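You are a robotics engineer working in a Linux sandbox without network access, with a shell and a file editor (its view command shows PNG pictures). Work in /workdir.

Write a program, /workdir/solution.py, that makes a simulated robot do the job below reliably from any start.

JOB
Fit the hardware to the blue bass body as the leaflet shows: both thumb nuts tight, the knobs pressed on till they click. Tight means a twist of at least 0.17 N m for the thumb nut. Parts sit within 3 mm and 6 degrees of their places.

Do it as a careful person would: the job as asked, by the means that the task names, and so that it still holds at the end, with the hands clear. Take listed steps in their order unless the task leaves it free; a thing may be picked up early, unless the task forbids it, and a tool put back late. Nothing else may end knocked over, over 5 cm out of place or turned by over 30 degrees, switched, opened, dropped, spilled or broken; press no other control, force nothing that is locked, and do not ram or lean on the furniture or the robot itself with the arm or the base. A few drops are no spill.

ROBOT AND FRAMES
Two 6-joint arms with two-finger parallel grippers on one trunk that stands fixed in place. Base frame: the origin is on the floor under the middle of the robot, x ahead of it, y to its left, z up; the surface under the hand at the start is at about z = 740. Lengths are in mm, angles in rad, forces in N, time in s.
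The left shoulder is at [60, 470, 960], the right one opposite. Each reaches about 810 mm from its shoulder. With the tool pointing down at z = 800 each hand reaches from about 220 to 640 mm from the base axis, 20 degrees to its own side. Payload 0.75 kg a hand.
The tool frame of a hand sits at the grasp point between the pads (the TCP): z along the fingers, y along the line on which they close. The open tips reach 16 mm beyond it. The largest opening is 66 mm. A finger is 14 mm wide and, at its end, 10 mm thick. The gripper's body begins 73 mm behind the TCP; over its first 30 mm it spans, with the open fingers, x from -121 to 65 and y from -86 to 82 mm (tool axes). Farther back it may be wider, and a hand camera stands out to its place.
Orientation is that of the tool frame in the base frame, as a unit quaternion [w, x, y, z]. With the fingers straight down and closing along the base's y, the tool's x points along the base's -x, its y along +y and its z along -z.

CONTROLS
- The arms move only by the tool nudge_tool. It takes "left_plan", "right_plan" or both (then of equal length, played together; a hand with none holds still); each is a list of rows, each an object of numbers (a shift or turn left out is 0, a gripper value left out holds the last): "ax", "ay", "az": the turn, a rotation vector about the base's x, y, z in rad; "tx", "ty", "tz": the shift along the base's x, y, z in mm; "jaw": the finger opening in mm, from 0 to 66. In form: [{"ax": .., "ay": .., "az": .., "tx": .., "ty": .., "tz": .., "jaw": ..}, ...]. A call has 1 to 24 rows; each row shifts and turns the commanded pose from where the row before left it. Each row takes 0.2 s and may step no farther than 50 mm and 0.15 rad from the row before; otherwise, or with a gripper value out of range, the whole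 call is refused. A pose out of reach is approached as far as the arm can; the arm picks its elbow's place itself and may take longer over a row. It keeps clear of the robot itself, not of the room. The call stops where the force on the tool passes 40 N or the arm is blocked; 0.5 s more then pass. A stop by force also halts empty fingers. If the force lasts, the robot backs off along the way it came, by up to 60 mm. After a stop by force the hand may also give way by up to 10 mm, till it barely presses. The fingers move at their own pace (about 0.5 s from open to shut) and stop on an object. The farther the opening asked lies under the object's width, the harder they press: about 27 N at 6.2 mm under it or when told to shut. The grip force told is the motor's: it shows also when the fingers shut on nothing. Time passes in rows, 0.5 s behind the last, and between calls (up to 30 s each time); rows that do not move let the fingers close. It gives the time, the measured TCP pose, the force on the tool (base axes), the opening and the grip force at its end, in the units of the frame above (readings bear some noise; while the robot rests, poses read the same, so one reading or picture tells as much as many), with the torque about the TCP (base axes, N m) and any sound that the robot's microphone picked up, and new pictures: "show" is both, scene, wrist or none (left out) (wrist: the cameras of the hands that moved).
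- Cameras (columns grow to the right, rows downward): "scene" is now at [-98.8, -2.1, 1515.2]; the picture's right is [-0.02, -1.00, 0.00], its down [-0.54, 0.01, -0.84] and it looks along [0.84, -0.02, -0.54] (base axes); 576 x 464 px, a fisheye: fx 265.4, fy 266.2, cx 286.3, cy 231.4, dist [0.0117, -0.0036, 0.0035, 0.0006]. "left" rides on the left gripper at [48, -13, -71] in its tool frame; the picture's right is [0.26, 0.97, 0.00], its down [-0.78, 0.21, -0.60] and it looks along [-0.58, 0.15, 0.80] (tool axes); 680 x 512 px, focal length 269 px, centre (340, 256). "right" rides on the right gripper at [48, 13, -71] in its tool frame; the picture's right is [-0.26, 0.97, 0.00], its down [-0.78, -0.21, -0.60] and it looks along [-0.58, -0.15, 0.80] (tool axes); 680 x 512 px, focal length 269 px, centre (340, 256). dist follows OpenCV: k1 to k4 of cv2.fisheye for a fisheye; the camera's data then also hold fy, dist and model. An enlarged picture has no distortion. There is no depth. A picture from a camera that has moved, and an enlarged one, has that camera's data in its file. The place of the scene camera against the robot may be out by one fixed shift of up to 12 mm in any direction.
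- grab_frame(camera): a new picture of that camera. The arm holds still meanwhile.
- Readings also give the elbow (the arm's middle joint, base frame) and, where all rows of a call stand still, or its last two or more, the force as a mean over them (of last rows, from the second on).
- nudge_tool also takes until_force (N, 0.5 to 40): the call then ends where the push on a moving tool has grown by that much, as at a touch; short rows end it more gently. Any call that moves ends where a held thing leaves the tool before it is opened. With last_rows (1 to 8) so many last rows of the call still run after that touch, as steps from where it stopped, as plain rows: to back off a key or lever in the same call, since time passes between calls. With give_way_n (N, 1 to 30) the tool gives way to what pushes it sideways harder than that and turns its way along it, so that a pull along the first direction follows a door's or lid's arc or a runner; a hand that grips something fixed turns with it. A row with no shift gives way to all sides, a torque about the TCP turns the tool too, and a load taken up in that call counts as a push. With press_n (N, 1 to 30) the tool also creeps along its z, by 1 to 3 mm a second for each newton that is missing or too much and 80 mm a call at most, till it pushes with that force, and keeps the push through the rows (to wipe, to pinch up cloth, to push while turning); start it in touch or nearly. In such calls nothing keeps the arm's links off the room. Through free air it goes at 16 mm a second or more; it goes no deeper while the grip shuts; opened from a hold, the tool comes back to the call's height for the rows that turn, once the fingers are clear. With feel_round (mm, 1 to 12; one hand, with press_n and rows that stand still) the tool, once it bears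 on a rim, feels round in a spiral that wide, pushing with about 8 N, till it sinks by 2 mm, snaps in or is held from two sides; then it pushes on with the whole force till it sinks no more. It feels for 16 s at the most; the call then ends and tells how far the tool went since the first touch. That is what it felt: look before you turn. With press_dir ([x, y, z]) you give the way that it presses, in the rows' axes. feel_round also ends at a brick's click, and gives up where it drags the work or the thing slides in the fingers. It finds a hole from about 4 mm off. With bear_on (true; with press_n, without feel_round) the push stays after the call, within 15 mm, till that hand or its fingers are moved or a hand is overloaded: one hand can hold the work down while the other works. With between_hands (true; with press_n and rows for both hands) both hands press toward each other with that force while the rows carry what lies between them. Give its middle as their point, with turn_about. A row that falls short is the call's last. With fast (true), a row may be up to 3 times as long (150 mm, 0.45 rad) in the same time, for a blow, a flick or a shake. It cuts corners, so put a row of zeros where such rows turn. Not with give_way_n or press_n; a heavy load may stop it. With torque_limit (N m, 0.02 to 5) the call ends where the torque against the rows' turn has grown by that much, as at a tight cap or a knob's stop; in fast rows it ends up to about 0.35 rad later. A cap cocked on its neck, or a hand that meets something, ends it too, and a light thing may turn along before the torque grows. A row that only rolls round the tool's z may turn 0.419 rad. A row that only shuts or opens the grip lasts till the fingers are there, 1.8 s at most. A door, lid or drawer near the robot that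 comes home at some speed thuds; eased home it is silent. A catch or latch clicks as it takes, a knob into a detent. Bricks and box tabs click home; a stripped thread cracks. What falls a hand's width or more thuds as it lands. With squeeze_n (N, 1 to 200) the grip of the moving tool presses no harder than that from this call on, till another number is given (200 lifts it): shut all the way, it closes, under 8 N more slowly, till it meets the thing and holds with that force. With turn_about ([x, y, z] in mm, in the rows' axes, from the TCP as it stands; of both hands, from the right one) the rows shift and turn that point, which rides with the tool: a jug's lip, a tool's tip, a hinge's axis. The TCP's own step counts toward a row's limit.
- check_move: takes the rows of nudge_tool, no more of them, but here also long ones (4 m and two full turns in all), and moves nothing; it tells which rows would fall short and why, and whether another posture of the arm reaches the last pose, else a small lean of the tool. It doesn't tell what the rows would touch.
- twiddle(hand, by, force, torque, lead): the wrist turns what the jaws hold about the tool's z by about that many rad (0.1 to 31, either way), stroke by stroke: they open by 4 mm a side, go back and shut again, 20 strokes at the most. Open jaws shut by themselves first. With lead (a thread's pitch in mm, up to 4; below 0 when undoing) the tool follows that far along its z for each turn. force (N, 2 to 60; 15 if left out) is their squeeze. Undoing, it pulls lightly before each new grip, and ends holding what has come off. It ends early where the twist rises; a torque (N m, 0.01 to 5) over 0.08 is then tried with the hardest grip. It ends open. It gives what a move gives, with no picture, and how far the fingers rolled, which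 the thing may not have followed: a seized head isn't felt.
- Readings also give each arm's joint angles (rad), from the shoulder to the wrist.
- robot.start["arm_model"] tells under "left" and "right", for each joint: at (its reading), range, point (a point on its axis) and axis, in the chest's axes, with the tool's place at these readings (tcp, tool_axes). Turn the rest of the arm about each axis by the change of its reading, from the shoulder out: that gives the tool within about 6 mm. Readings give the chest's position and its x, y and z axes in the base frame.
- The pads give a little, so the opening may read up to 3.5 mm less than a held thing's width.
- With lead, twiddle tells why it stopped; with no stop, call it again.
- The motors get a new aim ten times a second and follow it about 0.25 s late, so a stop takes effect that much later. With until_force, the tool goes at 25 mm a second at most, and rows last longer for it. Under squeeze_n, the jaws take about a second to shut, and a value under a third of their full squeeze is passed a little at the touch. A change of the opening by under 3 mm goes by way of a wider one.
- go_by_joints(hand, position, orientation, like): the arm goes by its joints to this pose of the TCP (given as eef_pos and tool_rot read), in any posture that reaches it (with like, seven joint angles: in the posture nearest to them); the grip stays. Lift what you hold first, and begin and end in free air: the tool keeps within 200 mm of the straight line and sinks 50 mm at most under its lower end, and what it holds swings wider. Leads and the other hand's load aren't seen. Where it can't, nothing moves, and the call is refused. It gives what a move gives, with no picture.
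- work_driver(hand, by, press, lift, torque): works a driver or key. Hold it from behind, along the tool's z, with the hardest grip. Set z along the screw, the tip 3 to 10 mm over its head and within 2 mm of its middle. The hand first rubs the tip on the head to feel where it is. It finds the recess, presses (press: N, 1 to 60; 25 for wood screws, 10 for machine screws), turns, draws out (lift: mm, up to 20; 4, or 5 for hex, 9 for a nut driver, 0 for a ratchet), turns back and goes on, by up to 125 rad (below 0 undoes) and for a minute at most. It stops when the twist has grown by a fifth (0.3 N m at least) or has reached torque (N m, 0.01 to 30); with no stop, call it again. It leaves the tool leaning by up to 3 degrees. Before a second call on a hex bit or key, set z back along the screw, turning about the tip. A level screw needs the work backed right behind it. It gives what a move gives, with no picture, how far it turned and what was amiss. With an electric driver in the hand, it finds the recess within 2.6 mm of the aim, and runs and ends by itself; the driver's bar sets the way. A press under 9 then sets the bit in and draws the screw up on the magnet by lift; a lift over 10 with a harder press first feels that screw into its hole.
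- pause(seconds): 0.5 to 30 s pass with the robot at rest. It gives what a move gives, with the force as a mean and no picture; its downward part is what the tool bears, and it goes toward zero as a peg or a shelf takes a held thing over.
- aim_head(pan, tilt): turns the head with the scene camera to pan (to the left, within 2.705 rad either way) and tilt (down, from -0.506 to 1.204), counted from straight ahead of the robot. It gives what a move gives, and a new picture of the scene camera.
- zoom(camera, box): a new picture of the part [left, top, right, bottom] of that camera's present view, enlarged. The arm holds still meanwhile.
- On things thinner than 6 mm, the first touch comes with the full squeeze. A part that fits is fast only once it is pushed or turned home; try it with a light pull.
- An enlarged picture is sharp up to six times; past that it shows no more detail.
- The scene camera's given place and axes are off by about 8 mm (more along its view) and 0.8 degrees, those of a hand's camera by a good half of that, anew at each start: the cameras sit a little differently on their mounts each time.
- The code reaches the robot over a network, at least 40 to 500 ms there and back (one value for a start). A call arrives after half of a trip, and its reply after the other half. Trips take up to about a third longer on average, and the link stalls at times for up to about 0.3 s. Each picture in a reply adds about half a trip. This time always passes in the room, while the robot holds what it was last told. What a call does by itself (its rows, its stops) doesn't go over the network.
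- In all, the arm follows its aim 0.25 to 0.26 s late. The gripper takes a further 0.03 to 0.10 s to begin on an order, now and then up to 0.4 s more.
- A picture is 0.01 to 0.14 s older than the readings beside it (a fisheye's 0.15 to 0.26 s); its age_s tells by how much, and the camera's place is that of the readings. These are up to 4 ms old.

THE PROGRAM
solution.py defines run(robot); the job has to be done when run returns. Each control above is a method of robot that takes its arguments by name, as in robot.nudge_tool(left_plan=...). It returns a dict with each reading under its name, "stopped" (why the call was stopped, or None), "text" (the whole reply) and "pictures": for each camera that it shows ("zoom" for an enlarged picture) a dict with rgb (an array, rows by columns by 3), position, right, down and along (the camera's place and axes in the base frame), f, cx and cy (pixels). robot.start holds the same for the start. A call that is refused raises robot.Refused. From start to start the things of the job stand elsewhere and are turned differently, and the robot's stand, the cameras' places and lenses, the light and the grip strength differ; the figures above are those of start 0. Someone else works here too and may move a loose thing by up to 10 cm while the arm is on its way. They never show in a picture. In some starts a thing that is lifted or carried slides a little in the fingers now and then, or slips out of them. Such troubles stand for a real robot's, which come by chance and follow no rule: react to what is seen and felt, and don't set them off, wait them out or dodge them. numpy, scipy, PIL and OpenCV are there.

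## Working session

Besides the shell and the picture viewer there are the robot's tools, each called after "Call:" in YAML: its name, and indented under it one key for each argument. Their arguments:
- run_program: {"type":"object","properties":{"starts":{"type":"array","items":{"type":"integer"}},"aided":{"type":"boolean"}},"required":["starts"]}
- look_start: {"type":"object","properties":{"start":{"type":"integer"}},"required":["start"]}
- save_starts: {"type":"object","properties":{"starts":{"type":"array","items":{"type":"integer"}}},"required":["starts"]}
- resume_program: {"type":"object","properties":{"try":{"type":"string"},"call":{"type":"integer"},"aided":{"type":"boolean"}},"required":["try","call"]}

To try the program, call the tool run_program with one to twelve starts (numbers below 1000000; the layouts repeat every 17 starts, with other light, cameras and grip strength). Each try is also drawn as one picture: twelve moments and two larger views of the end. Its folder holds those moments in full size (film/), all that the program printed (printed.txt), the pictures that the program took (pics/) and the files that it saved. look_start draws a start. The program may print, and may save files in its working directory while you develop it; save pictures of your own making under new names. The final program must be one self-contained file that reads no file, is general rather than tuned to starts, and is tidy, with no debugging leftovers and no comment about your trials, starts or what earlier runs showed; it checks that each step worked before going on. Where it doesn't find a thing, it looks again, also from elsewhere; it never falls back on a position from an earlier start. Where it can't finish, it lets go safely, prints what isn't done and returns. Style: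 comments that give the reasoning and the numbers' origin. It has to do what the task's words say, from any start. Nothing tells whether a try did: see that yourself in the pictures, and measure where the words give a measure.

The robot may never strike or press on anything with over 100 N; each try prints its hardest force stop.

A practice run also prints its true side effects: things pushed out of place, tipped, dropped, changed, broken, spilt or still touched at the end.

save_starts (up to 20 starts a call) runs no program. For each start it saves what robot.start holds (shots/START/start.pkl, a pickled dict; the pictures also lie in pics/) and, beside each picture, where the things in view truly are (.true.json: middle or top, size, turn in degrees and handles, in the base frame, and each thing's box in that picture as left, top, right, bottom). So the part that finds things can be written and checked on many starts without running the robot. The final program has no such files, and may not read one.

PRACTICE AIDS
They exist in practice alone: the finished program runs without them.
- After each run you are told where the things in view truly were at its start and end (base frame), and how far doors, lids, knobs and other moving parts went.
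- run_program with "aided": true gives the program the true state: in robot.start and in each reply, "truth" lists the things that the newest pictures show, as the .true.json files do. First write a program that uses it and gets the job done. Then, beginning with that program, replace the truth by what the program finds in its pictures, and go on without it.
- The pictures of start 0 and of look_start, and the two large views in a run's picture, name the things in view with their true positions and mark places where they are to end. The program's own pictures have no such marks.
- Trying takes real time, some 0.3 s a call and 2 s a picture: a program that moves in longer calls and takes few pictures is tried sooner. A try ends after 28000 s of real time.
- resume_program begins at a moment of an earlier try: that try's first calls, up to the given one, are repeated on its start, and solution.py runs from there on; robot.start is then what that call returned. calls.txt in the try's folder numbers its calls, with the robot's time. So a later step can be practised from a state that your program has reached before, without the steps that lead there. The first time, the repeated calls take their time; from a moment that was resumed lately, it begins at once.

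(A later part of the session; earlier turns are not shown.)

```bash
cd /workdir; cat src/82_search.py src/85_fetch.py src/87_fit.py src/88_tighten.py
```

```text
# ---------------------------------------------------------------------------
# Finding a part again that has been dropped or moved
# ---------------------------------------------------------------------------

class Searching(Workshop):
    def __init__(self, robot):
        super().__init__(robot)
        self.reference = []  # the overview from before the present part was fetched
        self.last_seen = []  # the points at which a part was lost sight of

    def overview(self):
        """Two views of the body and the bench beside it, always from the same postures."""
        arm, views = self.rig.right, []
        for station in (0, -1):
            self.travel(arm, self.waiting_pose(arm, station))
            views.append(self.rig.look(arm))
        return views

    def changes(self, kind):
        """The points at which the overview has changed by about the size of such a part."""
        grid, level, found = self.bench.grid, self.body[2, 3], []
        for pair in zip(self.reference, self.overview()):
            before, after = (np.log(grid.seen(view, view.smooth, level) + 12) for view in pair)
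            both = np.all([ndimage.binary_erosion(grid.seen(view, view.open, level), iterations=2) for view in pair], 0)
            both &= np.linalg.norm(grid.xy - pair[1].camera[:2, 3], axis=2) < 420
            after -= np.median((after - before)[both], 0)
            # The two views differ by a few millimetres, so a cell is compared with its neighbours too.
            step = np.maximum(after - ndimage.maximum_filter(before, (3, 3, 1)), ndimage.minimum_filter(before, (3, 3, 1)) - after)
            changed = ndimage.binary_opening(both & (step.max(2) > 0.15), np.ones((2, 2)))
            labels, count = ndimage.label(ndimage.binary_dilation(changed, iterations=2))
            for k in range(1, count + 1):
                xy = grid.xy[changed & (labels == k)]
                share = len(xy) * grid.cell ** 2 / kind.size[:2].prod()
                point = Spot(xy, level, None).middle
                pixel = pair[1].project(point)[0]
                for _ in range(2):
                    point = pair[1].on_level(pixel, self.planner.obstacles.floor(point + ring(0, 0, 0, 8)) + kind.middle[2])
                if share > 0.12:
                    found.append((abs(np.log(share)), point))
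            drawdiff(pair, step, changed)  #dev
        note("changes", [(round(float(c), 2), p.round()) for c, p in found])  #dev
        return [point for _, point in sorted(found, key=lambda pair: pair[0])]

    def locate(self, kind, point):
        """Looks at a point from three sides and tries every way that such a part may lie there.
        Gives the best match: the edge samples found less those missed, their share, the pose."""
        arm, radius = self.nearer_arm(point), np.linalg.norm(kind.size) / 2
        poses = list(itertools.islice(self.planner.viewpoints(arm, point, 150 + radius), 14))
        sights, views = [], []
        for _ in poses[:3]:
            T = max(poses, key=lambda T: min([np.linalg.norm(T[:3, :3] @ GAZE - sight) for sight in sights] or [0]))
            sights.append(T[:3, :3] @ GAZE)
            self.travel(arm, T)
            views.append(self.rig.look(arm, point + turned([(radius, -10), (radius, 10)]), 20))
        keep("locate", kind, point, views, self)  #dev
        return self.match(kind, point, views)

    def match(self, kind, point, views):
        trials = []
        for lie in [0, 1, 5] + [2] * (kind.turns == 1) + [3] * (kind is SADDLE):
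            turns = kind.turns if lie in (0, 5) else 1
            for degrees in range(0, 360 // turns, 30) if turns else [0]:
                T = flat_pose(*point[:2], 0, np.radians(degrees)) @ kind.resting(LIES[lie])
                T = raised(T, self.planner.obstacles.floor(apply(T, kind.points)))
                trials.append((0, 0, T, kind.doubt(T, 5 + 0.05 * kind.size[0], 4, 6, 10)))
        # The views are fitted one after another, as the camera's place errs by a millimetre in each.
        for view in views:
            fits = [(Fit([view], kind.shape, T, cov), found, missed) for found, missed, T, cov in trials]
            trials = [(found + fit.count, missed + fit.missed, fit.T, fit.cov + kind.doubt(fit.T, 1, 1, 1, 1))
                      for fit, found, missed in fits]
            trials = sorted(trials, key=lambda trial: trial[1] - trial[0])[:16]
        found, missed, T, _ = trials[0]
        note("located", kind.name, found, missed, "lie", lie_of(T), tw(T), [(a - b, lie_of(c)) for a, b, c, _ in trials[1:8]])  #dev
        for k, view in enumerate(views): draw(Fit([view], kind.shape, T, spread(.7, .5)), [view], "locate%d" % k)  #dev
        return found - missed, found / (found + missed + 10), T

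    def pick_out(self, kind, points):
        """Looks at some points for a part of this kind that isn't known yet; notes the best match."""
        known = [part.middle() for part in self.loose] + [apply(self.body @ s.part, s.kind.middle) for s in self.fitted()]
        visited, matches = [], []
        for point in points:
            if len(visited) < 5 and all(np.linalg.norm((point - other)[:2]) > 12 for other in visited):
                visited.append(point)
                score, support, T = self.locate(kind, point)
                if support > 0.55 and all(np.linalg.norm(apply(T, kind.middle) - other) > 9 for other in known):
                    matches.append((score, T))
                    if support > 0.75:
                        break
        if matches:
            self.adopt(Part(kind, max(matches, key=lambda match: match[0])[1]))
        return bool(matches)

    def search(self, kind):
        """Looks where things have changed and where the part was last; then over the whole bench."""
        if not (self.last_seen and self.pick_out(kind, self.changes(kind)[:3] + self.last_seen)):
            earlier = self.bench
            self.survey(RANDOM.uniform(-25, 25, 2) * (self.whim > 1))
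            spots = sorted(self.bench.spots, key=lambda spot: spot.unlike(kind) + (earlier.loose[earlier.grid.index(spot.middle)] > 0))
            if not self.pick_out(kind, [spot.middle + (0, 0, kind.middle[2]) for spot in spots if spot.unlike(kind) < 3]):
                raise Trouble(f"no {kind.name} is to be found")
        self.last_seen = []


# ---------------------------------------------------------------------------
# Fetching the parts
# ---------------------------------------------------------------------------

class Handling(Searching):
    def pick(self, arm, part, grip):
        kind, rig = part.kind, self.rig
        self.update()
        self.travel(arm, raised(part.T @ grip.start, HOVER))
        view = rig.look(arm, part.points(), 10)
        fit = Fit([view], kind.shape, part.T, kind.doubt(part.T, 4, 1.5, 0.5, 3))
        note("hover", kind.name, fit.support, fit.count, tw(inverse(part.T) @ fit.T)); draw(fit, [view], "hover_" + kind.name)  #dev
        self.loose.remove(part)
        self.last_seen = [part.middle()]
        if not self.convincing(fit):
            raise Trouble(f"the {kind.name} is no longer where it was")
        T = fit.T @ grip.start
        rig.approach(arm, raised(T, np.ptp(part.points()[:, 2])), tolerance(2, 5, 2, 2), step=15, jaw=grip.opening)
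        rig.approach(arm, T, tolerance(0.8, 1, 1, 1.2), PAD, step=5)
        note("grip at", deg6(arm.error(T, PAD)))  #dev
        rig.set_jaw(arm, 0, squeeze_n=FULL)
        note("width", arm.width, arm.grip)  #dev
        if not grip.width - 3.5 < arm.width < grip.span + 2.5:
            raise Trouble(f"the fingers missed the {kind.name}")
        # Shutting squares and centres the part between the fingers, but doesn't move it along them.
        part.arm, part.grip, part.T = arm, grip, inverse(grip.T)
        part.T[[0, 2], 3] += (inverse(arm.tool()) @ T)[[0, 2]] @ np.r_[PAD, 1] - PAD[[0, 2]]
        self.held = part
        self.update()
        rig.line(arm, raised(T, 35), 10)

    def gripping(self):
        return self.held is not None and self.held.arm.width > 0.6 * self.held.grip.width

    def check_hold(self):
        """Sees how the part lies in the fingers now, and tells whether that could be made out.
        It may have slid along the pads, or turned about the line between them."""
        part, arm = self.held, self.held.arm
        if not self.gripping():
            raise Trouble(f"the {part.kind.name} has left the fingers")
        view = self.rig.look(arm, apply(arm.tool(), part.points()), 12)
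        view.camera = arm.mount
        to_part, fits = adjoint(inverse(part.T) @ pose(PAD - (0, 0, 4))), []
        for mm, degrees in ((1.2, 1.5), (4, 9)):
            cov = to_part @ spread((mm, 0.6, mm), (degrees / 3, degrees, degrees / 3)) @ to_part.T
            fits.append(Fit([view], part.kind.shape, part.T, cov))
            note("held", part.kind.name, fits[-1].support, fits[-1].count, tw(inverse(part.T) @ fits[-1].T), arm.width); draw(fits[-1], [view], "held%d" % mm)  #dev
        fit = fits[1] if fits[1].support > fits[0].support + 0.08 else fits[0]
        if self.convincing(fit):
            part.T = fit.T
        return self.convincing(fit)

    def let_go(self):
        arm = self.held.arm
        self.rig.relax(arm)
        self.held = None
        self.rig.set_jaw(arm, min(OPEN, arm.width + 6), squeeze_n=FULL)
        self.rig.lift(arm, 25)

    def set_down(self, place):
        part, arm = self.held, self.held.arm
        self.travel(arm, raised(place @ part.grip.landing @ inverse(part.T), 35))
        seen = self.check_hold()
        T = place @ part.grip.landing @ inverse(part.T)
        self.rig.approach(arm, raised(T, 4 if seen else 15), tolerance(2, 1.5, 1.5, 2), part.T[:3, 3])
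        self.rig.line(arm, raised(T, -1.5), 2, free=False)
        note("set down", deg6(arm.error(T, part.T[:3, 3])))  #dev
        if not self.gripping():
            raise Trouble(f"the {part.kind.name} has left the fingers")
        now = arm.tool() @ part.T
        self.last_seen = [apply(now, part.kind.middle)]
        self.let_go()
        if seen and np.allclose(part.grip.landing, np.eye(4)):
            self.last_seen = []
            self.adopt(Part(part.kind, flat_pose(*now[:2, 3], place[2, 3], yaw_of(now))))

    def put_away(self):
        """Sets the held part down on a free place, so that it can be taken anew."""
        part = self.held
        for place in itertools.islice(self.planner.free_places(part.kind, (part.arm, self.rig.right)), 600):
            cost, end = self.planner.placing(part.arm, part.kind, part.grip, place, part.T)
            if cost < 6 + self.whim:
                return self.set_down(end)
        raise Trouble(f"there is no room to set the {part.kind.name} down")

    def fetch(self, seat):
        """Gets a part for a seat into the right hand, or a step nearer to that; the nearest
        comes first, since one that has gone astray may be in the way."""
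        goal = self.body @ seat.release()
        parts = [part for part in self.loose if part.kind is seat.kind]
        for part in sorted(parts, key=lambda part: np.linalg.norm(part.middle() - goal[:3, 3])):
            if self.bring(part, goal):
                return
        raise Trouble(f"there is no {seat.kind.name} that can be gripped")

    def bring(self, part, goal):
        """A part that the right hand can't take in a grip that suits its seat is first set
        down where it can. Tells whether there was a way."""
        kind, right, lie = part.kind, self.rig.right, lie_of(part.T)
        self.update(without=part)
        fitting = self.planner.fitting_grips(right, kind, goal)
        direct = [] if lie else self.planner.picks(right, part.T, fitting)
        note("direct", kind.name, tw(part.T), fitting[0][0] if fitting else None, direct[0][0] if direct else None)  #dev
        if not direct or direct[0][0] > fitting[0][0] + 6 + self.whim:
            any_grips = [(grip.cost, grip) for grip in (righting_grips(kind, lie) if lie else grips(kind, False))]
            options = [(arm, self.planner.picks(arm, part.T, any_grips)) for arm in self.rig.arms]
            for arm, picks in sorted(options, key=lambda option: option[1][0][0] if option[1] else np.inf):
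                cost, grip, place = self.planner.relay(arm, kind, picks, right, fitting)
                if cost < (direct[0][0] if direct else np.inf):
                    note("relay", arm.side, cost, picks[0][0], tw(place), "tilt", np.degrees(grip.tilt), "skew", np.degrees(grip.skew))  #dev
                    self.pick(arm, part, grip)
                    self.set_down(place)
                    return True
        if direct:
            self.pick(right, part, direct[0][1])
        return bool(direct)


# ---------------------------------------------------------------------------
# Fitting the parts
# ---------------------------------------------------------------------------

# The seats leave a part about 0.7 mm a side, so a miss is followed by tries this far off.
PECKS = np.vstack([np.zeros((1, 3)), ring(0, 0, 0, 0.8, 6)[[0, 2, 4, 1, 3, 5]], ring(0, 0, 0, 1.5, 4)])
STROKE = 2.6  # the wrist rolls this far either way (rad); its ends are at 3.05


class Fitting(Handling):
    def offer(self, seat):
        """Holds the part over its seat, and looks at both from there; gives the part's goal."""
        arm, kind, part = self.rig.right, seat.kind, self.held
        end = self.planner.placing(arm, kind, part.grip, self.body @ seat.release())[1]
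        seat.turn = seat.turn @ inverse(self.body @ seat.release()) @ end
        if kind is NUT:
            seat.turn = seat.turn @ flat_pose(yaw=arm.joints_for(end @ part.grip.T)[5] + 2.0)
        self.travel(arm, raised(self.body @ seat.pose() @ inverse(part.T), kind.entry + 32))
        body = self.sight_body(arm)
        if seat.base is not None:
            fit = self.fit_seated([self.seat_view(arm, body, seat.base)], seat.base.kind, seat.base.part, 0.6, 0.3, 0.4, 0.4)
            if self.convincing(fit):
                body = body @ fit.T @ inverse(seat.base.part)
        seen = self.check_hold()
        slip = part.T @ part.grip.T
        note("slip", apply(slip, PAD) - PAD, tw(slip)[3:])  #dev
        if not seen or abs(apply(slip, PAD) - PAD).max() > 3.5 or tilt_of(slip) > (4 if kind is NUT else 10):
            raise Trouble(f"the {kind.name} has slid in the fingers")
        return body @ seat.pose()

    def height(self, goal):
        return (self.rig.right.tool() @ self.held.T)[2, 3] - goal[2, 3]

    def lower(self, goal, height):
        """Lowers the held part toward this height over its goal; gives the height it gets to."""
        self.rig.line(self.rig.right, raised(goal, height) @ inverse(self.held.T), 2, free=False)
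        note("lowered", height, rel(self, goal))  #dev
        return self.height(goal)

    def enter(self, goal):
        """Brings the held part into the mouth of its seat; gives the height it gets to. Every joint
        that moves adds a scatter of its own, so the last bit is done by the shoulder alone, and the
        part is first lined up on the arc that this takes."""
        rig, arm, kind = self.rig, self.rig.right, self.held.kind
        point, mouth = self.held.T[:3, 3], raised(goal, kind.entry)
        arc = arm.leverage(point)[:, 1] / arm.leverage(point)[2, 1]
        T = pose(3.5 * arc[:3]) @ turn_about(mouth[:3, 3], 3.5 * arc[3:]) @ mouth @ inverse(self.held.T)
        off_arc = np.eye(6) - np.outer(arc - np.eye(6)[2], np.eye(6)[2])
        turn = min(1.0, np.degrees(0.7 / kind.size[0])) if kind.turns else 10
        rig.approach(arm, T, tolerance(0.25, 1.2, 0.7, turn) @ off_arc, point)
        note("lined up", deg6(off_arc @ arm.error(T, point)))  #dev
        rig.follow(arm, [arm.swung(kind.entry - 4 - self.height(goal), point)], free=False, pace=0.004)
        note("dipped", rel(self, goal))  #dev
        return self.height(goal)

    def insert(self, goal):
        """Tells whether the held part goes into its seat, or comes to bear on the rim."""
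        kind = self.held.kind
        bottom = kind.entry - kind.depth
        return self.enter(goal) < kind.entry - 1.5 and self.lower(goal, bottom - 2) < bottom + min(3, kind.depth / 2)

    def press_on(self, goal):
        """Pushes a knob onto its shaft, harder and harder, and tells whether it clicks."""
        clicks = self.rig.clicks
        if self.enter(goal) < KNOB.entry - 1.5:
            for lead in range(0, 20, 4):
                self.lower(goal, -lead)
                note("knob", Tap.calls[-1][2]["right_ft_force"] if len(Tap.calls) > 1 else 0, self.rig.clicks)  #dev
                if self.rig.clicks > clicks:
                    return True
        return False

    def nut_pose(self, goal, hold, roll):
        """Joint angles, with this roll of the wrist, at which the point `hold` of the upright
        tool is at the goal."""
        arm = self.rig.right
        q = np.r_[arm.q[:5], roll]
        for _ in range(2):
            axes = tool_axes(yaw_of(arm.tool(np.r_[q[:5], roll])) + np.pi)
            q = arm.joints_for(pose(goal[:3, 3] - axes @ hold, axes), q, easy=False)
            if q is None:
                raise Trouble("the stud is out of reach")
        return q

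    def roll(self, goal, hold, angle, **options):
        arm = self.rig.right
        path = [self.nut_pose(goal, hold, roll) for roll in np.linspace(arm.q[5], angle, 5)[1:]]
        return self.rig.follow(arm, path, free=False, pace=0.29, fast=True, **options)

    def start_thread(self, goal):
        """Sets a nut on its stud and gives it most of a turn; tells whether it then holds against a pull."""
        rig, arm = self.rig, self.rig.right
        self.enter(goal)
        hold = self.held.T[:3, 3]
        try:
            self.roll(raised(goal, self.height(goal) - 1.5), hold, STROKE, heavy=True)
            before = self.height(goal)
            note("first stroke", rel(self, goal))  #dev
            rig.follow(arm, [arm.swung(5, hold)], free=False, pace=0.004)
            note("pulled", rel(self, goal))  #dev
        except Trouble:
            return True  # it may be on the thread, so it is let go and looked at, not pulled off
        return self.height(goal) < before + 2.5

    def fit(self, seat):
        arm, kind = self.rig.right, seat.kind
        way = {NUT: self.start_thread, KNOB: self.press_on}.get(kind, self.insert)
        for offset in PECKS * (0.6 if kind is NUT else 1):
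            goal = pose(offset) @ self.offer(seat)
            checkpoint(self, "offered " + kind.name) if not offset.any() else None  #dev
            if way(goal):
                seat.filled, seat.fast, self.last_seen = True, kind is not NUT, []
                return self.let_go()
            self.rig.lift(arm, kind.entry + 10 - self.height(goal))
        raise Trouble(f"the {kind.name} doesn't go into its seat")

    def examine(self, seat):
        """Looks at a seat from two sides; gives the pose of the part there, or None."""
        arm, kind, views = self.rig.right, seat.kind, []
        poses = list(itertools.islice(self.planner.viewpoints(arm, apply(self.body @ seat.pose(), kind.middle), 150), 7))
        if not poses:
            raise Trouble(f"the {kind.name} can't be looked at")
        for T in max(itertools.product(poses, poses), key=lambda pair: np.linalg.norm((pair[0] - pair[1])[:3, :3] @ GAZE)):
            self.travel(arm, T)
            views.append(self.seat_view(arm, self.sight_body(arm), seat))
        fits = [self.fit_seated(views, kind, seat.pose(), mm, mm, degrees, degrees) for mm, degrees in ((1, 1.5), (4, 6))]
        fit = fits[1] if fits[1].support > fits[0].support + 0.08 else fits[0]
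        return fit.T if self.convincing(fit) else None

    def tighten(self, seat):
        rig, arm = self.rig, self.rig.right
        hold = np.array([0, 0, TIP + NUT.hold[2] + 1])
        self.travel(arm, arm.tool(self.nut_pose(raised(self.body @ seat.pose(), 45), hold, -STROKE)))
        goal = self.sight_body(arm) @ seat.pose()
        for stroke in range(9):
            rig.approach(arm, arm.tool(self.nut_pose(goal, hold, -STROKE)), tolerance(0.5, 1, 1, 10), hold, jaw=NUT.width + 8)
            r = rig.set_jaw(arm, 0, squeeze_n=8); st(self, goal, hold, r, "shut")  #dev
            try:
                for to in (0, STROKE):
                    r = self.roll(goal, hold, to, heavy=True, torque_limit=0.15)
                    st(self, goal, hold, r, "fwd")  #dev
            except Trouble:
                break
            rig.relax(arm)
            rig.set_jaw(arm, NUT.width + 8, squeeze_n=FULL)
            self.roll(goal, hold, -STROKE)
        self.g = goal, hold
        checkpoint(self, "run down")
        snug(self, goal, hold)  #dev
        seat.fast = True
        rig.relax(arm)
        rig.set_jaw(arm, NUT.width + 8, squeeze_n=FULL)
        rig.lift(arm, 30)
```

```bash
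cd /workdir; cat src/90_run.py dev/devwrap.py dev/x12.py dev/t20.py dev/smoke.py
```

```text
# ---------------------------------------------------------------------------
# The job
# ---------------------------------------------------------------------------

class Job(Fitting):
    ATTEMPTS = 7

    def work(self):
        self.survey()
        self.take_stock()
        note("lacking", [kind.name for kind in self.lacking()]); checkpoint(self, "surveyed")  #dev
        self.assemble()

    def assemble(self):
        for seat in self.seats:
            if seat.part is None:
                self.complete(seat)
                checkpoint(self, "done " + seat.kind.name)  #dev

    def complete(self, seat):
        self.reference = []
        for attempt in range(self.ATTEMPTS):
            self.whim = min(attempt, 3)
            try:
                self.update()
                if self.held:
                    self.put_away()
                self.reference = self.reference or self.overview()
                return self.work_on(seat)
            except Trouble as trouble:
                print(f"The {seat.kind.name}: {trouble}.")
                note("TROUBLE", trouble)  #dev
                self.back_off()
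                checkpoint(self, "backed off")  #dev
        raise Trouble(f"the {seat.kind.name} could not be fitted")

    def work_on(self, seat):
        kind = seat.kind
        for _ in range(6):
            if not seat.filled and (self.last_seen or not any(part.kind is kind for part in self.loose)):
                self.search(kind)
            self.claim(seat)
            if seat.filled:
                return self.verify(seat)
            self.fetch(seat)
            if self.held:
                self.fit(seat)
        raise Trouble("it doesn't come to lie where the right hand can take it")

    def claim(self, seat):
        """A part that is found on its seat stays there; a knob only if it has clicked."""
        for part in self.loose:
            T = inverse(self.body) @ part.T
            if not seat.filled and part.kind is seat.kind and seat.holds(T) and (seat.fast or part.kind is not KNOB):
                self.loose.remove(part)
                seat.filled = True
                if seat.fast:
                    seat.part = T
                return

    def verify(self, seat):
        T = seat.part if seat.part is not None else self.examine(seat)
        note("RESULT", seat.kind.name, None if T is None else tw(inverse(seat.pose()) @ T))  #dev
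        if seat.kind is NUT and T is not None and not (seat.fast and seat.holds(T)):
            seat.fast = False
            if seat.holds(T):
                self.tighten(seat)
                T = self.examine(seat)
                note("RESULT", seat.kind.name, None if T is None else tw(inverse(seat.pose()) @ T))  #dev
        if T is None or not seat.holds(T):
            seat.filled, self.last_seen = False, [apply(self.body @ seat.pose(), seat.kind.middle)]
            raise Trouble("it isn't seen in its place")
        seat.part = T
        self.update()

    def back_off(self):
        """Gets the hands clear after a trouble, and notes where a part has been lost."""
        if self.held and not self.gripping():
            self.last_seen.insert(0, apply(self.held.arm.tool(), self.held.middle()))
            self.held = None
        for arm in self.rig.arms:
            with contextlib.suppress(Trouble):
                if arm.width < OPEN - 3 and not (self.held and self.held.arm is arm):
                    self.rig.set_jaw(arm, min(OPEN, arm.width + 8), squeeze_n=FULL)
            with contextlib.suppress(Trouble):
                if self.body is not None and arm.tool()[2, 3] < self.body[2, 3] + 60:
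                    self.rig.lift(arm, 35)

    def leave(self):
        """Sets down what is still held and takes the hands away."""
        if self.held:
            with contextlib.suppress(Trouble):
                self.put_away()
        for arm in self.rig.arms:
            with contextlib.suppress(Trouble):
                self.park(arm)


def run(robot):
    job = Job(robot)
    try:
        job.work()
    except Trouble as trouble:
        print(f"Stopped: {trouble}.")
        job.back_off()
    job.leave()
    undone = [seat.kind.name for seat in job.seats if seat.part is None]
    print("Not fitted: " + ", ".join(undone) + "." if undone else "All parts are fitted.")
import pickle as _pickle, time as _time, traceback as _tb, os as _os, json as _json, io as _io
np.set_printoptions(precision=2,suppress=True,linewidth=200)
_LOG=open('notes.txt','w')
class Tap:
    calls=[]; base=0
    def __init__(s,robot):
        s._r=robot; s.start=robot.start; s.Refused=robot.Refused
        Tap.calls=[('start',{},s._strip(robot.start))]; Tap.t0=_time.time()
    @staticmethod
    def _strip(r):
        r=dict(r); r['pictures']={c:{k:v for k,v in p.items() if k!='rgb'} for c,p in r.get('pictures',{}).items()}; return r
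    def __getattr__(s,name):
        if name.startswith('__'): raise AttributeError(name)
        def f(**kw):
            r=getattr(s._r,name)(**kw); Tap.calls.append((name,kw,s._strip(r)))
            extra=[l for l in r['text'].split('\n') if not l.startswith(('left','right','time','chest','head','taken','truth','stops so far','stopped')) and 'of its own' not in l]
            if extra or r.get('stopped'): note('   !',name,r.get('stopped'),extra)
            if len(Tap.calls)%100==0: dump()
            return r
        return f
def ncall(): return Tap.base+len(Tap.calls)-1
def note(*a): print('[%d]'%ncall(),*[round(float(x),2) if isinstance(x,(float,np.floating)) else x for x in a],file=_LOG,flush=True)
def tw(T):
    t=to_twist(T); return np.r_[t[:3],np.degrees(t[3:])]
def deg6(t): return np.r_[t[:3],np.degrees(t[3:])]
def dump():
    if not getattr(Tap,'offline',0): _pickle.dump(Tap.calls,open('log.pkl','wb'))
def _named(): return {id(v):k for k,v in globals().items() if not k.startswith('_') and (isinstance(v,type) and v.__module__==Tap.__module__ or type(v).__module__==Tap.__module__ and k.isupper())}
def checkpoint(job,tag=''):
    import gzip
    named=_named(); _os.makedirs('ckpt',exist_ok=True)
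    class P(_pickle.Pickler):
        def persistent_id(s,o): return 'robot' if isinstance(o,Tap) else named.get(id(o))
    with gzip.open('ckpt/%04d.pkl'%ncall(),'wb',1) as f: P(f,2).dump(job)
    note('CHECKPOINT',tag)
def restore(path,robot):
    import gzip
    class U(_pickle.Unpickler):
        def persistent_load(s,k): return robot if k=='robot' else globals()[k]
    return U(gzip.open(path)).load()
def resumed(robot):
    "the job of /workdir/dev/resume.txt if this try is a resumed one"
    if robot.start.get('time',0)<1: return None
    run,call=open('/workdir/dev/resume.txt').read().split(); Tap.base=int(call)
    return restore('/workdir/runs/%s/ckpt/%04d.pkl'%(run,int(call)),robot)
def guarded(main):
    def run(robot):
        try: main(Tap(robot))
        except Exception: note(_tb.format_exc()); print(_tb.format_exc()[-600:])
        finally: note('real %.0f s'%(_time.time()-Tap.t0)); dump()
    return run
def draw(fit,views,tag):
    from PIL import Image
    _os.makedirs('fits',exist_ok=True)
    for k,v in enumerate(views):
        im=(255*(v.rgb/255.)**.7).astype(np.uint8); im[v.open==0]=(im[v.open==0]*.7+[30,0,30]).astype(np.uint8)
        if hasattr(fit,'matched'):
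            p=fit.profiles
            for u,m,w in zip(p.pixels,fit.matched,p.view_of):
                if w==k: cv2.circle(im,tuple((u*16).round().astype(int)),18,(0,255,0) if m else (255,0,0),-1,cv2.LINE_AA,4)
        Image.fromarray(im).save('fits/%04d_%s%s.jpg'%(ncall(),tag.replace(' ','_'),k or ''),quality=85)
def drawmap(b):
    from PIL import Image
    H=b.loose; im=cv2.applyColorMap(np.clip(np.sqrt(H)*14,0,255).astype(np.uint8),cv2.COLORMAP_TURBO)[...,::-1].copy(); im[H==0]=0; im[(H==0)&~b.top]=60
    for sp in b.spots:
        box=cv2.boxPoints(cv2.minAreaRect(sp.xy.astype(np.float32))); cv2.polylines(im,[np.stack(b.grid.index(box)[::-1],1).astype(np.int32)],True,{'brass':(255,200,0),'dark':(255,0,255),'light':(255,255,255)}[sp.colour])
    _os.makedirs('fits',exist_ok=True); Image.fromarray(im[::-1,::-1]).save('fits/%04d_map.png'%ncall())
def rel(J,goal): a=J.held.arm; return tw(inverse(goal)@a.tool()@J.held.T)
def drawdiff(pair,step,changed):
    from PIL import Image
    _os.makedirs('fits',exist_ok=True); g=Grid(2.0); z=782
    ims=[(255*(g.seen(v,v.rgb,z)/255.)**.7).astype(np.uint8) for v in pair]; d=np.clip(step*500,0,255).astype(np.uint8); d[changed]=(255,0,0)
    c=g.index(pair[1].camera[:3,3]); y0=max(0,c[1]-210)
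    Image.fromarray(np.hstack([i[30:330,y0:y0+420][::-1,::-1] for i in ims+[d]])).save('fits/%04d_diff%d.jpg'%(ncall(),int(-pair[1].camera[1,3])),quality=88)
def keep(tag,kind,point,views,J):
    _os.makedirs('keep',exist_ok=True)
    vs=[dict(jpg=cv2.imencode('.jpg',v.rgb,[1,95])[1],f=v.f,centre=v.centre,camera=v.camera,open=np.packbits(v.open)) for v in views]
    _pickle.dump(dict(tag=tag,kind=kind.name,point=point,views=vs,heights=J.planner.obstacles.heights.astype(np.float16),body=J.body),open('keep/%04d.pkl'%ncall(),'wb'))
def st(J,goal,hold,r,tag):
    R=J.rig.right; c=R.converge(R.command,R.q); lead=c-R.q-R.lag(R.q); T=R.tool()
    note(tag,apply(T,hold)-goal[:3,3],'tilt',np.degrees(T[:2,2]),'q6 %.3f'%R.q[5],'lead',(lead*1000).round(),'tq',r['right_wrist_torque'][2],'F',r['right_ft_force'],R.width,R.grip)
_run=run
def snug(J,goal,hold):
    rig=J.rig; R=rig.right
    if R.q[5]>1.5:
        rig.relax(R); rig.set_jaw(R,32,squeeze_n=FULL); J.roll(goal,hold,0)
    r=rig.set_jaw(R,0,squeeze_n=FULL); st(J,goal,hold,r,'full')
    far=J.seats[1].fast
    for k in range(14):
        step=.02 if k<6 else .05 if k<10 else .1
        R.command=R.command@flat_pose(yaw=step); v=R.command[:3,2]*step
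        try: r=rig.play(R,[dict(ax=v[0],ay=v[1],az=v[2]),{},{}])
        except Trouble: break
        st(J,goal,hold,r,'snug')
        if k==0: note([(a,b) for a,b in r.items() if 'mean' in a])
        if not far and abs(r['right_wrist_torque'][2])>.35: break
run=guarded(_run); main=_run
def main(robot):
    J=Job(robot); S=J.seats
    def assemble():
        for k in (0,1,2,3,11,12,13):
            J.complete(S[k]); checkpoint(J,'done '+S[k].kind.name)
    J.survey(); J.take_stock(); note("lacking",[k.name for k in J.lacking()]); checkpoint(J,'surveyed')
    a=J.rig.right; note('shoulder sign',a.leverage(TCP)[2,1])
    assemble(); J.leave()
run=guarded(main)
import pickle,numpy as np,sys
np.set_printoptions(precision=1,suppress=True,linewidth=200)
run,base,a,b=sys.argv[1],*map(int,sys.argv[2:5])
L=pickle.load(open(f'runs/{run}/log.pkl','rb'))
for i,(n,kw,r) in enumerate(L):
    if a<=base+i<=b and n in('nudge_tool','twiddle','pause'):
        s='left' if 'left_plan' in kw else 'right'
        rows=kw.get(s+'_plan',[{}]); d=np.array([[x.get(k,0) for k in('tx','ty','tz')] for x in rows]).sum(0)
        print(base+i,s[0],len(rows),d,np.array(r[s+'_eef_pos']),r[s+'_ft_force'],r.get(s+'_mean force'),r['time'],(r['stopped'] or '')[:60],{k:v for k,v in kw.items() if 'plan' not in k})
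"runs a dev main against a kinematic stand-in (no physics, fits stubbed) from a surveyed checkpoint: python3 dev/smoke.py run [dev files]"
from lib import *
import time
run=sys.argv[1]; m=module(build.devsource(['/workdir/'+f for f in sys.argv[2:]]),'/tmp/smoke')
old=m.restore(sorted(glob.glob(f'/workdir/runs/{run}/ckpt/*.pkl'))[0],None)
class Bot:
    start=newrun(run)[0][2]; Refused=ValueError
fresh=m.Job; J=fresh(Bot); J.rig=old.rig; J.body,J.bench=old.body,old.bench
J.loose=[m.Part(p.kind,m.flat_pose(*p.T[:2,3],J.bench.level,m.yaw_of(p.T))) for p in old.loose]
rig=J.rig; rig.lenses=Bot.start['pictures']; J.update(); N=[0]
def play(arm,rows,**o):
    N[0]+=1
    if 'jaw' in rows[0]: arm.width=rows[0]['jaw'] or getattr(J,'_w',20)
    return dict(text='',stopped=None,right_ft_force=0,right_wrist_torque=[0,0,.4])
real=type(rig).follow
def follow(arm,path,jaw=None,free=True,**o):
    assert all(q is not None for q in path); r=real(rig,arm,path,jaw,False,**o); q=arm.q; arm.q=path[-1].copy()
    if J.held and J.held.kind is m.NUT and abs(arm.q-q)[[0,2,3,4,5]].max()==0 and q[1]>arm.q[1]: arm.q=q
    if J.held and J.held.kind is m.KNOB and not free: rig.clicks+=1
    if o.get('torque_limit') and np.random.rand()<.3: raise m.Trouble('torque')
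    return r
def call(control,**kw):
    N[0]+=1; a=getattr(rig,kw['camera']); p=dict(rig.lenses[a.side]); C=m.Arm.chain(a,a.q)[0]@a.given_mount
    p.update(position=C[:3,3],right=C[:3,0],down=C[:3,1],along=C[:3,2]); return dict(pictures={a.side:p,'zoom':p})
rig.follow,rig.play,rig.call=follow,play,call
pick=fresh.pick
def pick2(s,arm,part,grip): J._w=grip.width; return pick(s,arm,part,grip)
fresh.pick=pick2
class FakeFit:
    def __init__(s,views,shape,guess,cov): np.linalg.cholesky(cov); s.T,s.cov,s.support,s.count,s.missed=guess,cov*.01,np.float64(.9),100,5
m.Fit=FakeFit; m.draw=m.keep=m.drawdiff=lambda *a:None; m.checkpoint=lambda *a:None; fresh.survey=fresh.take_stock=lambda s,*a,**k:None
m.Tap.calls=[(0,0,dict(right_ft_force=0))]; m.resumed=lambda r:J; m.Job=lambda r:J
t=time.time(); m.main(Bot); print('calls',N[0],'fitted',len(J.fitted()),'%.0f s'%(time.time()-t)); os.system('grep -a "TROUBLE\|relay" /tmp/smoke/notes.txt | cut -c1-150')
```

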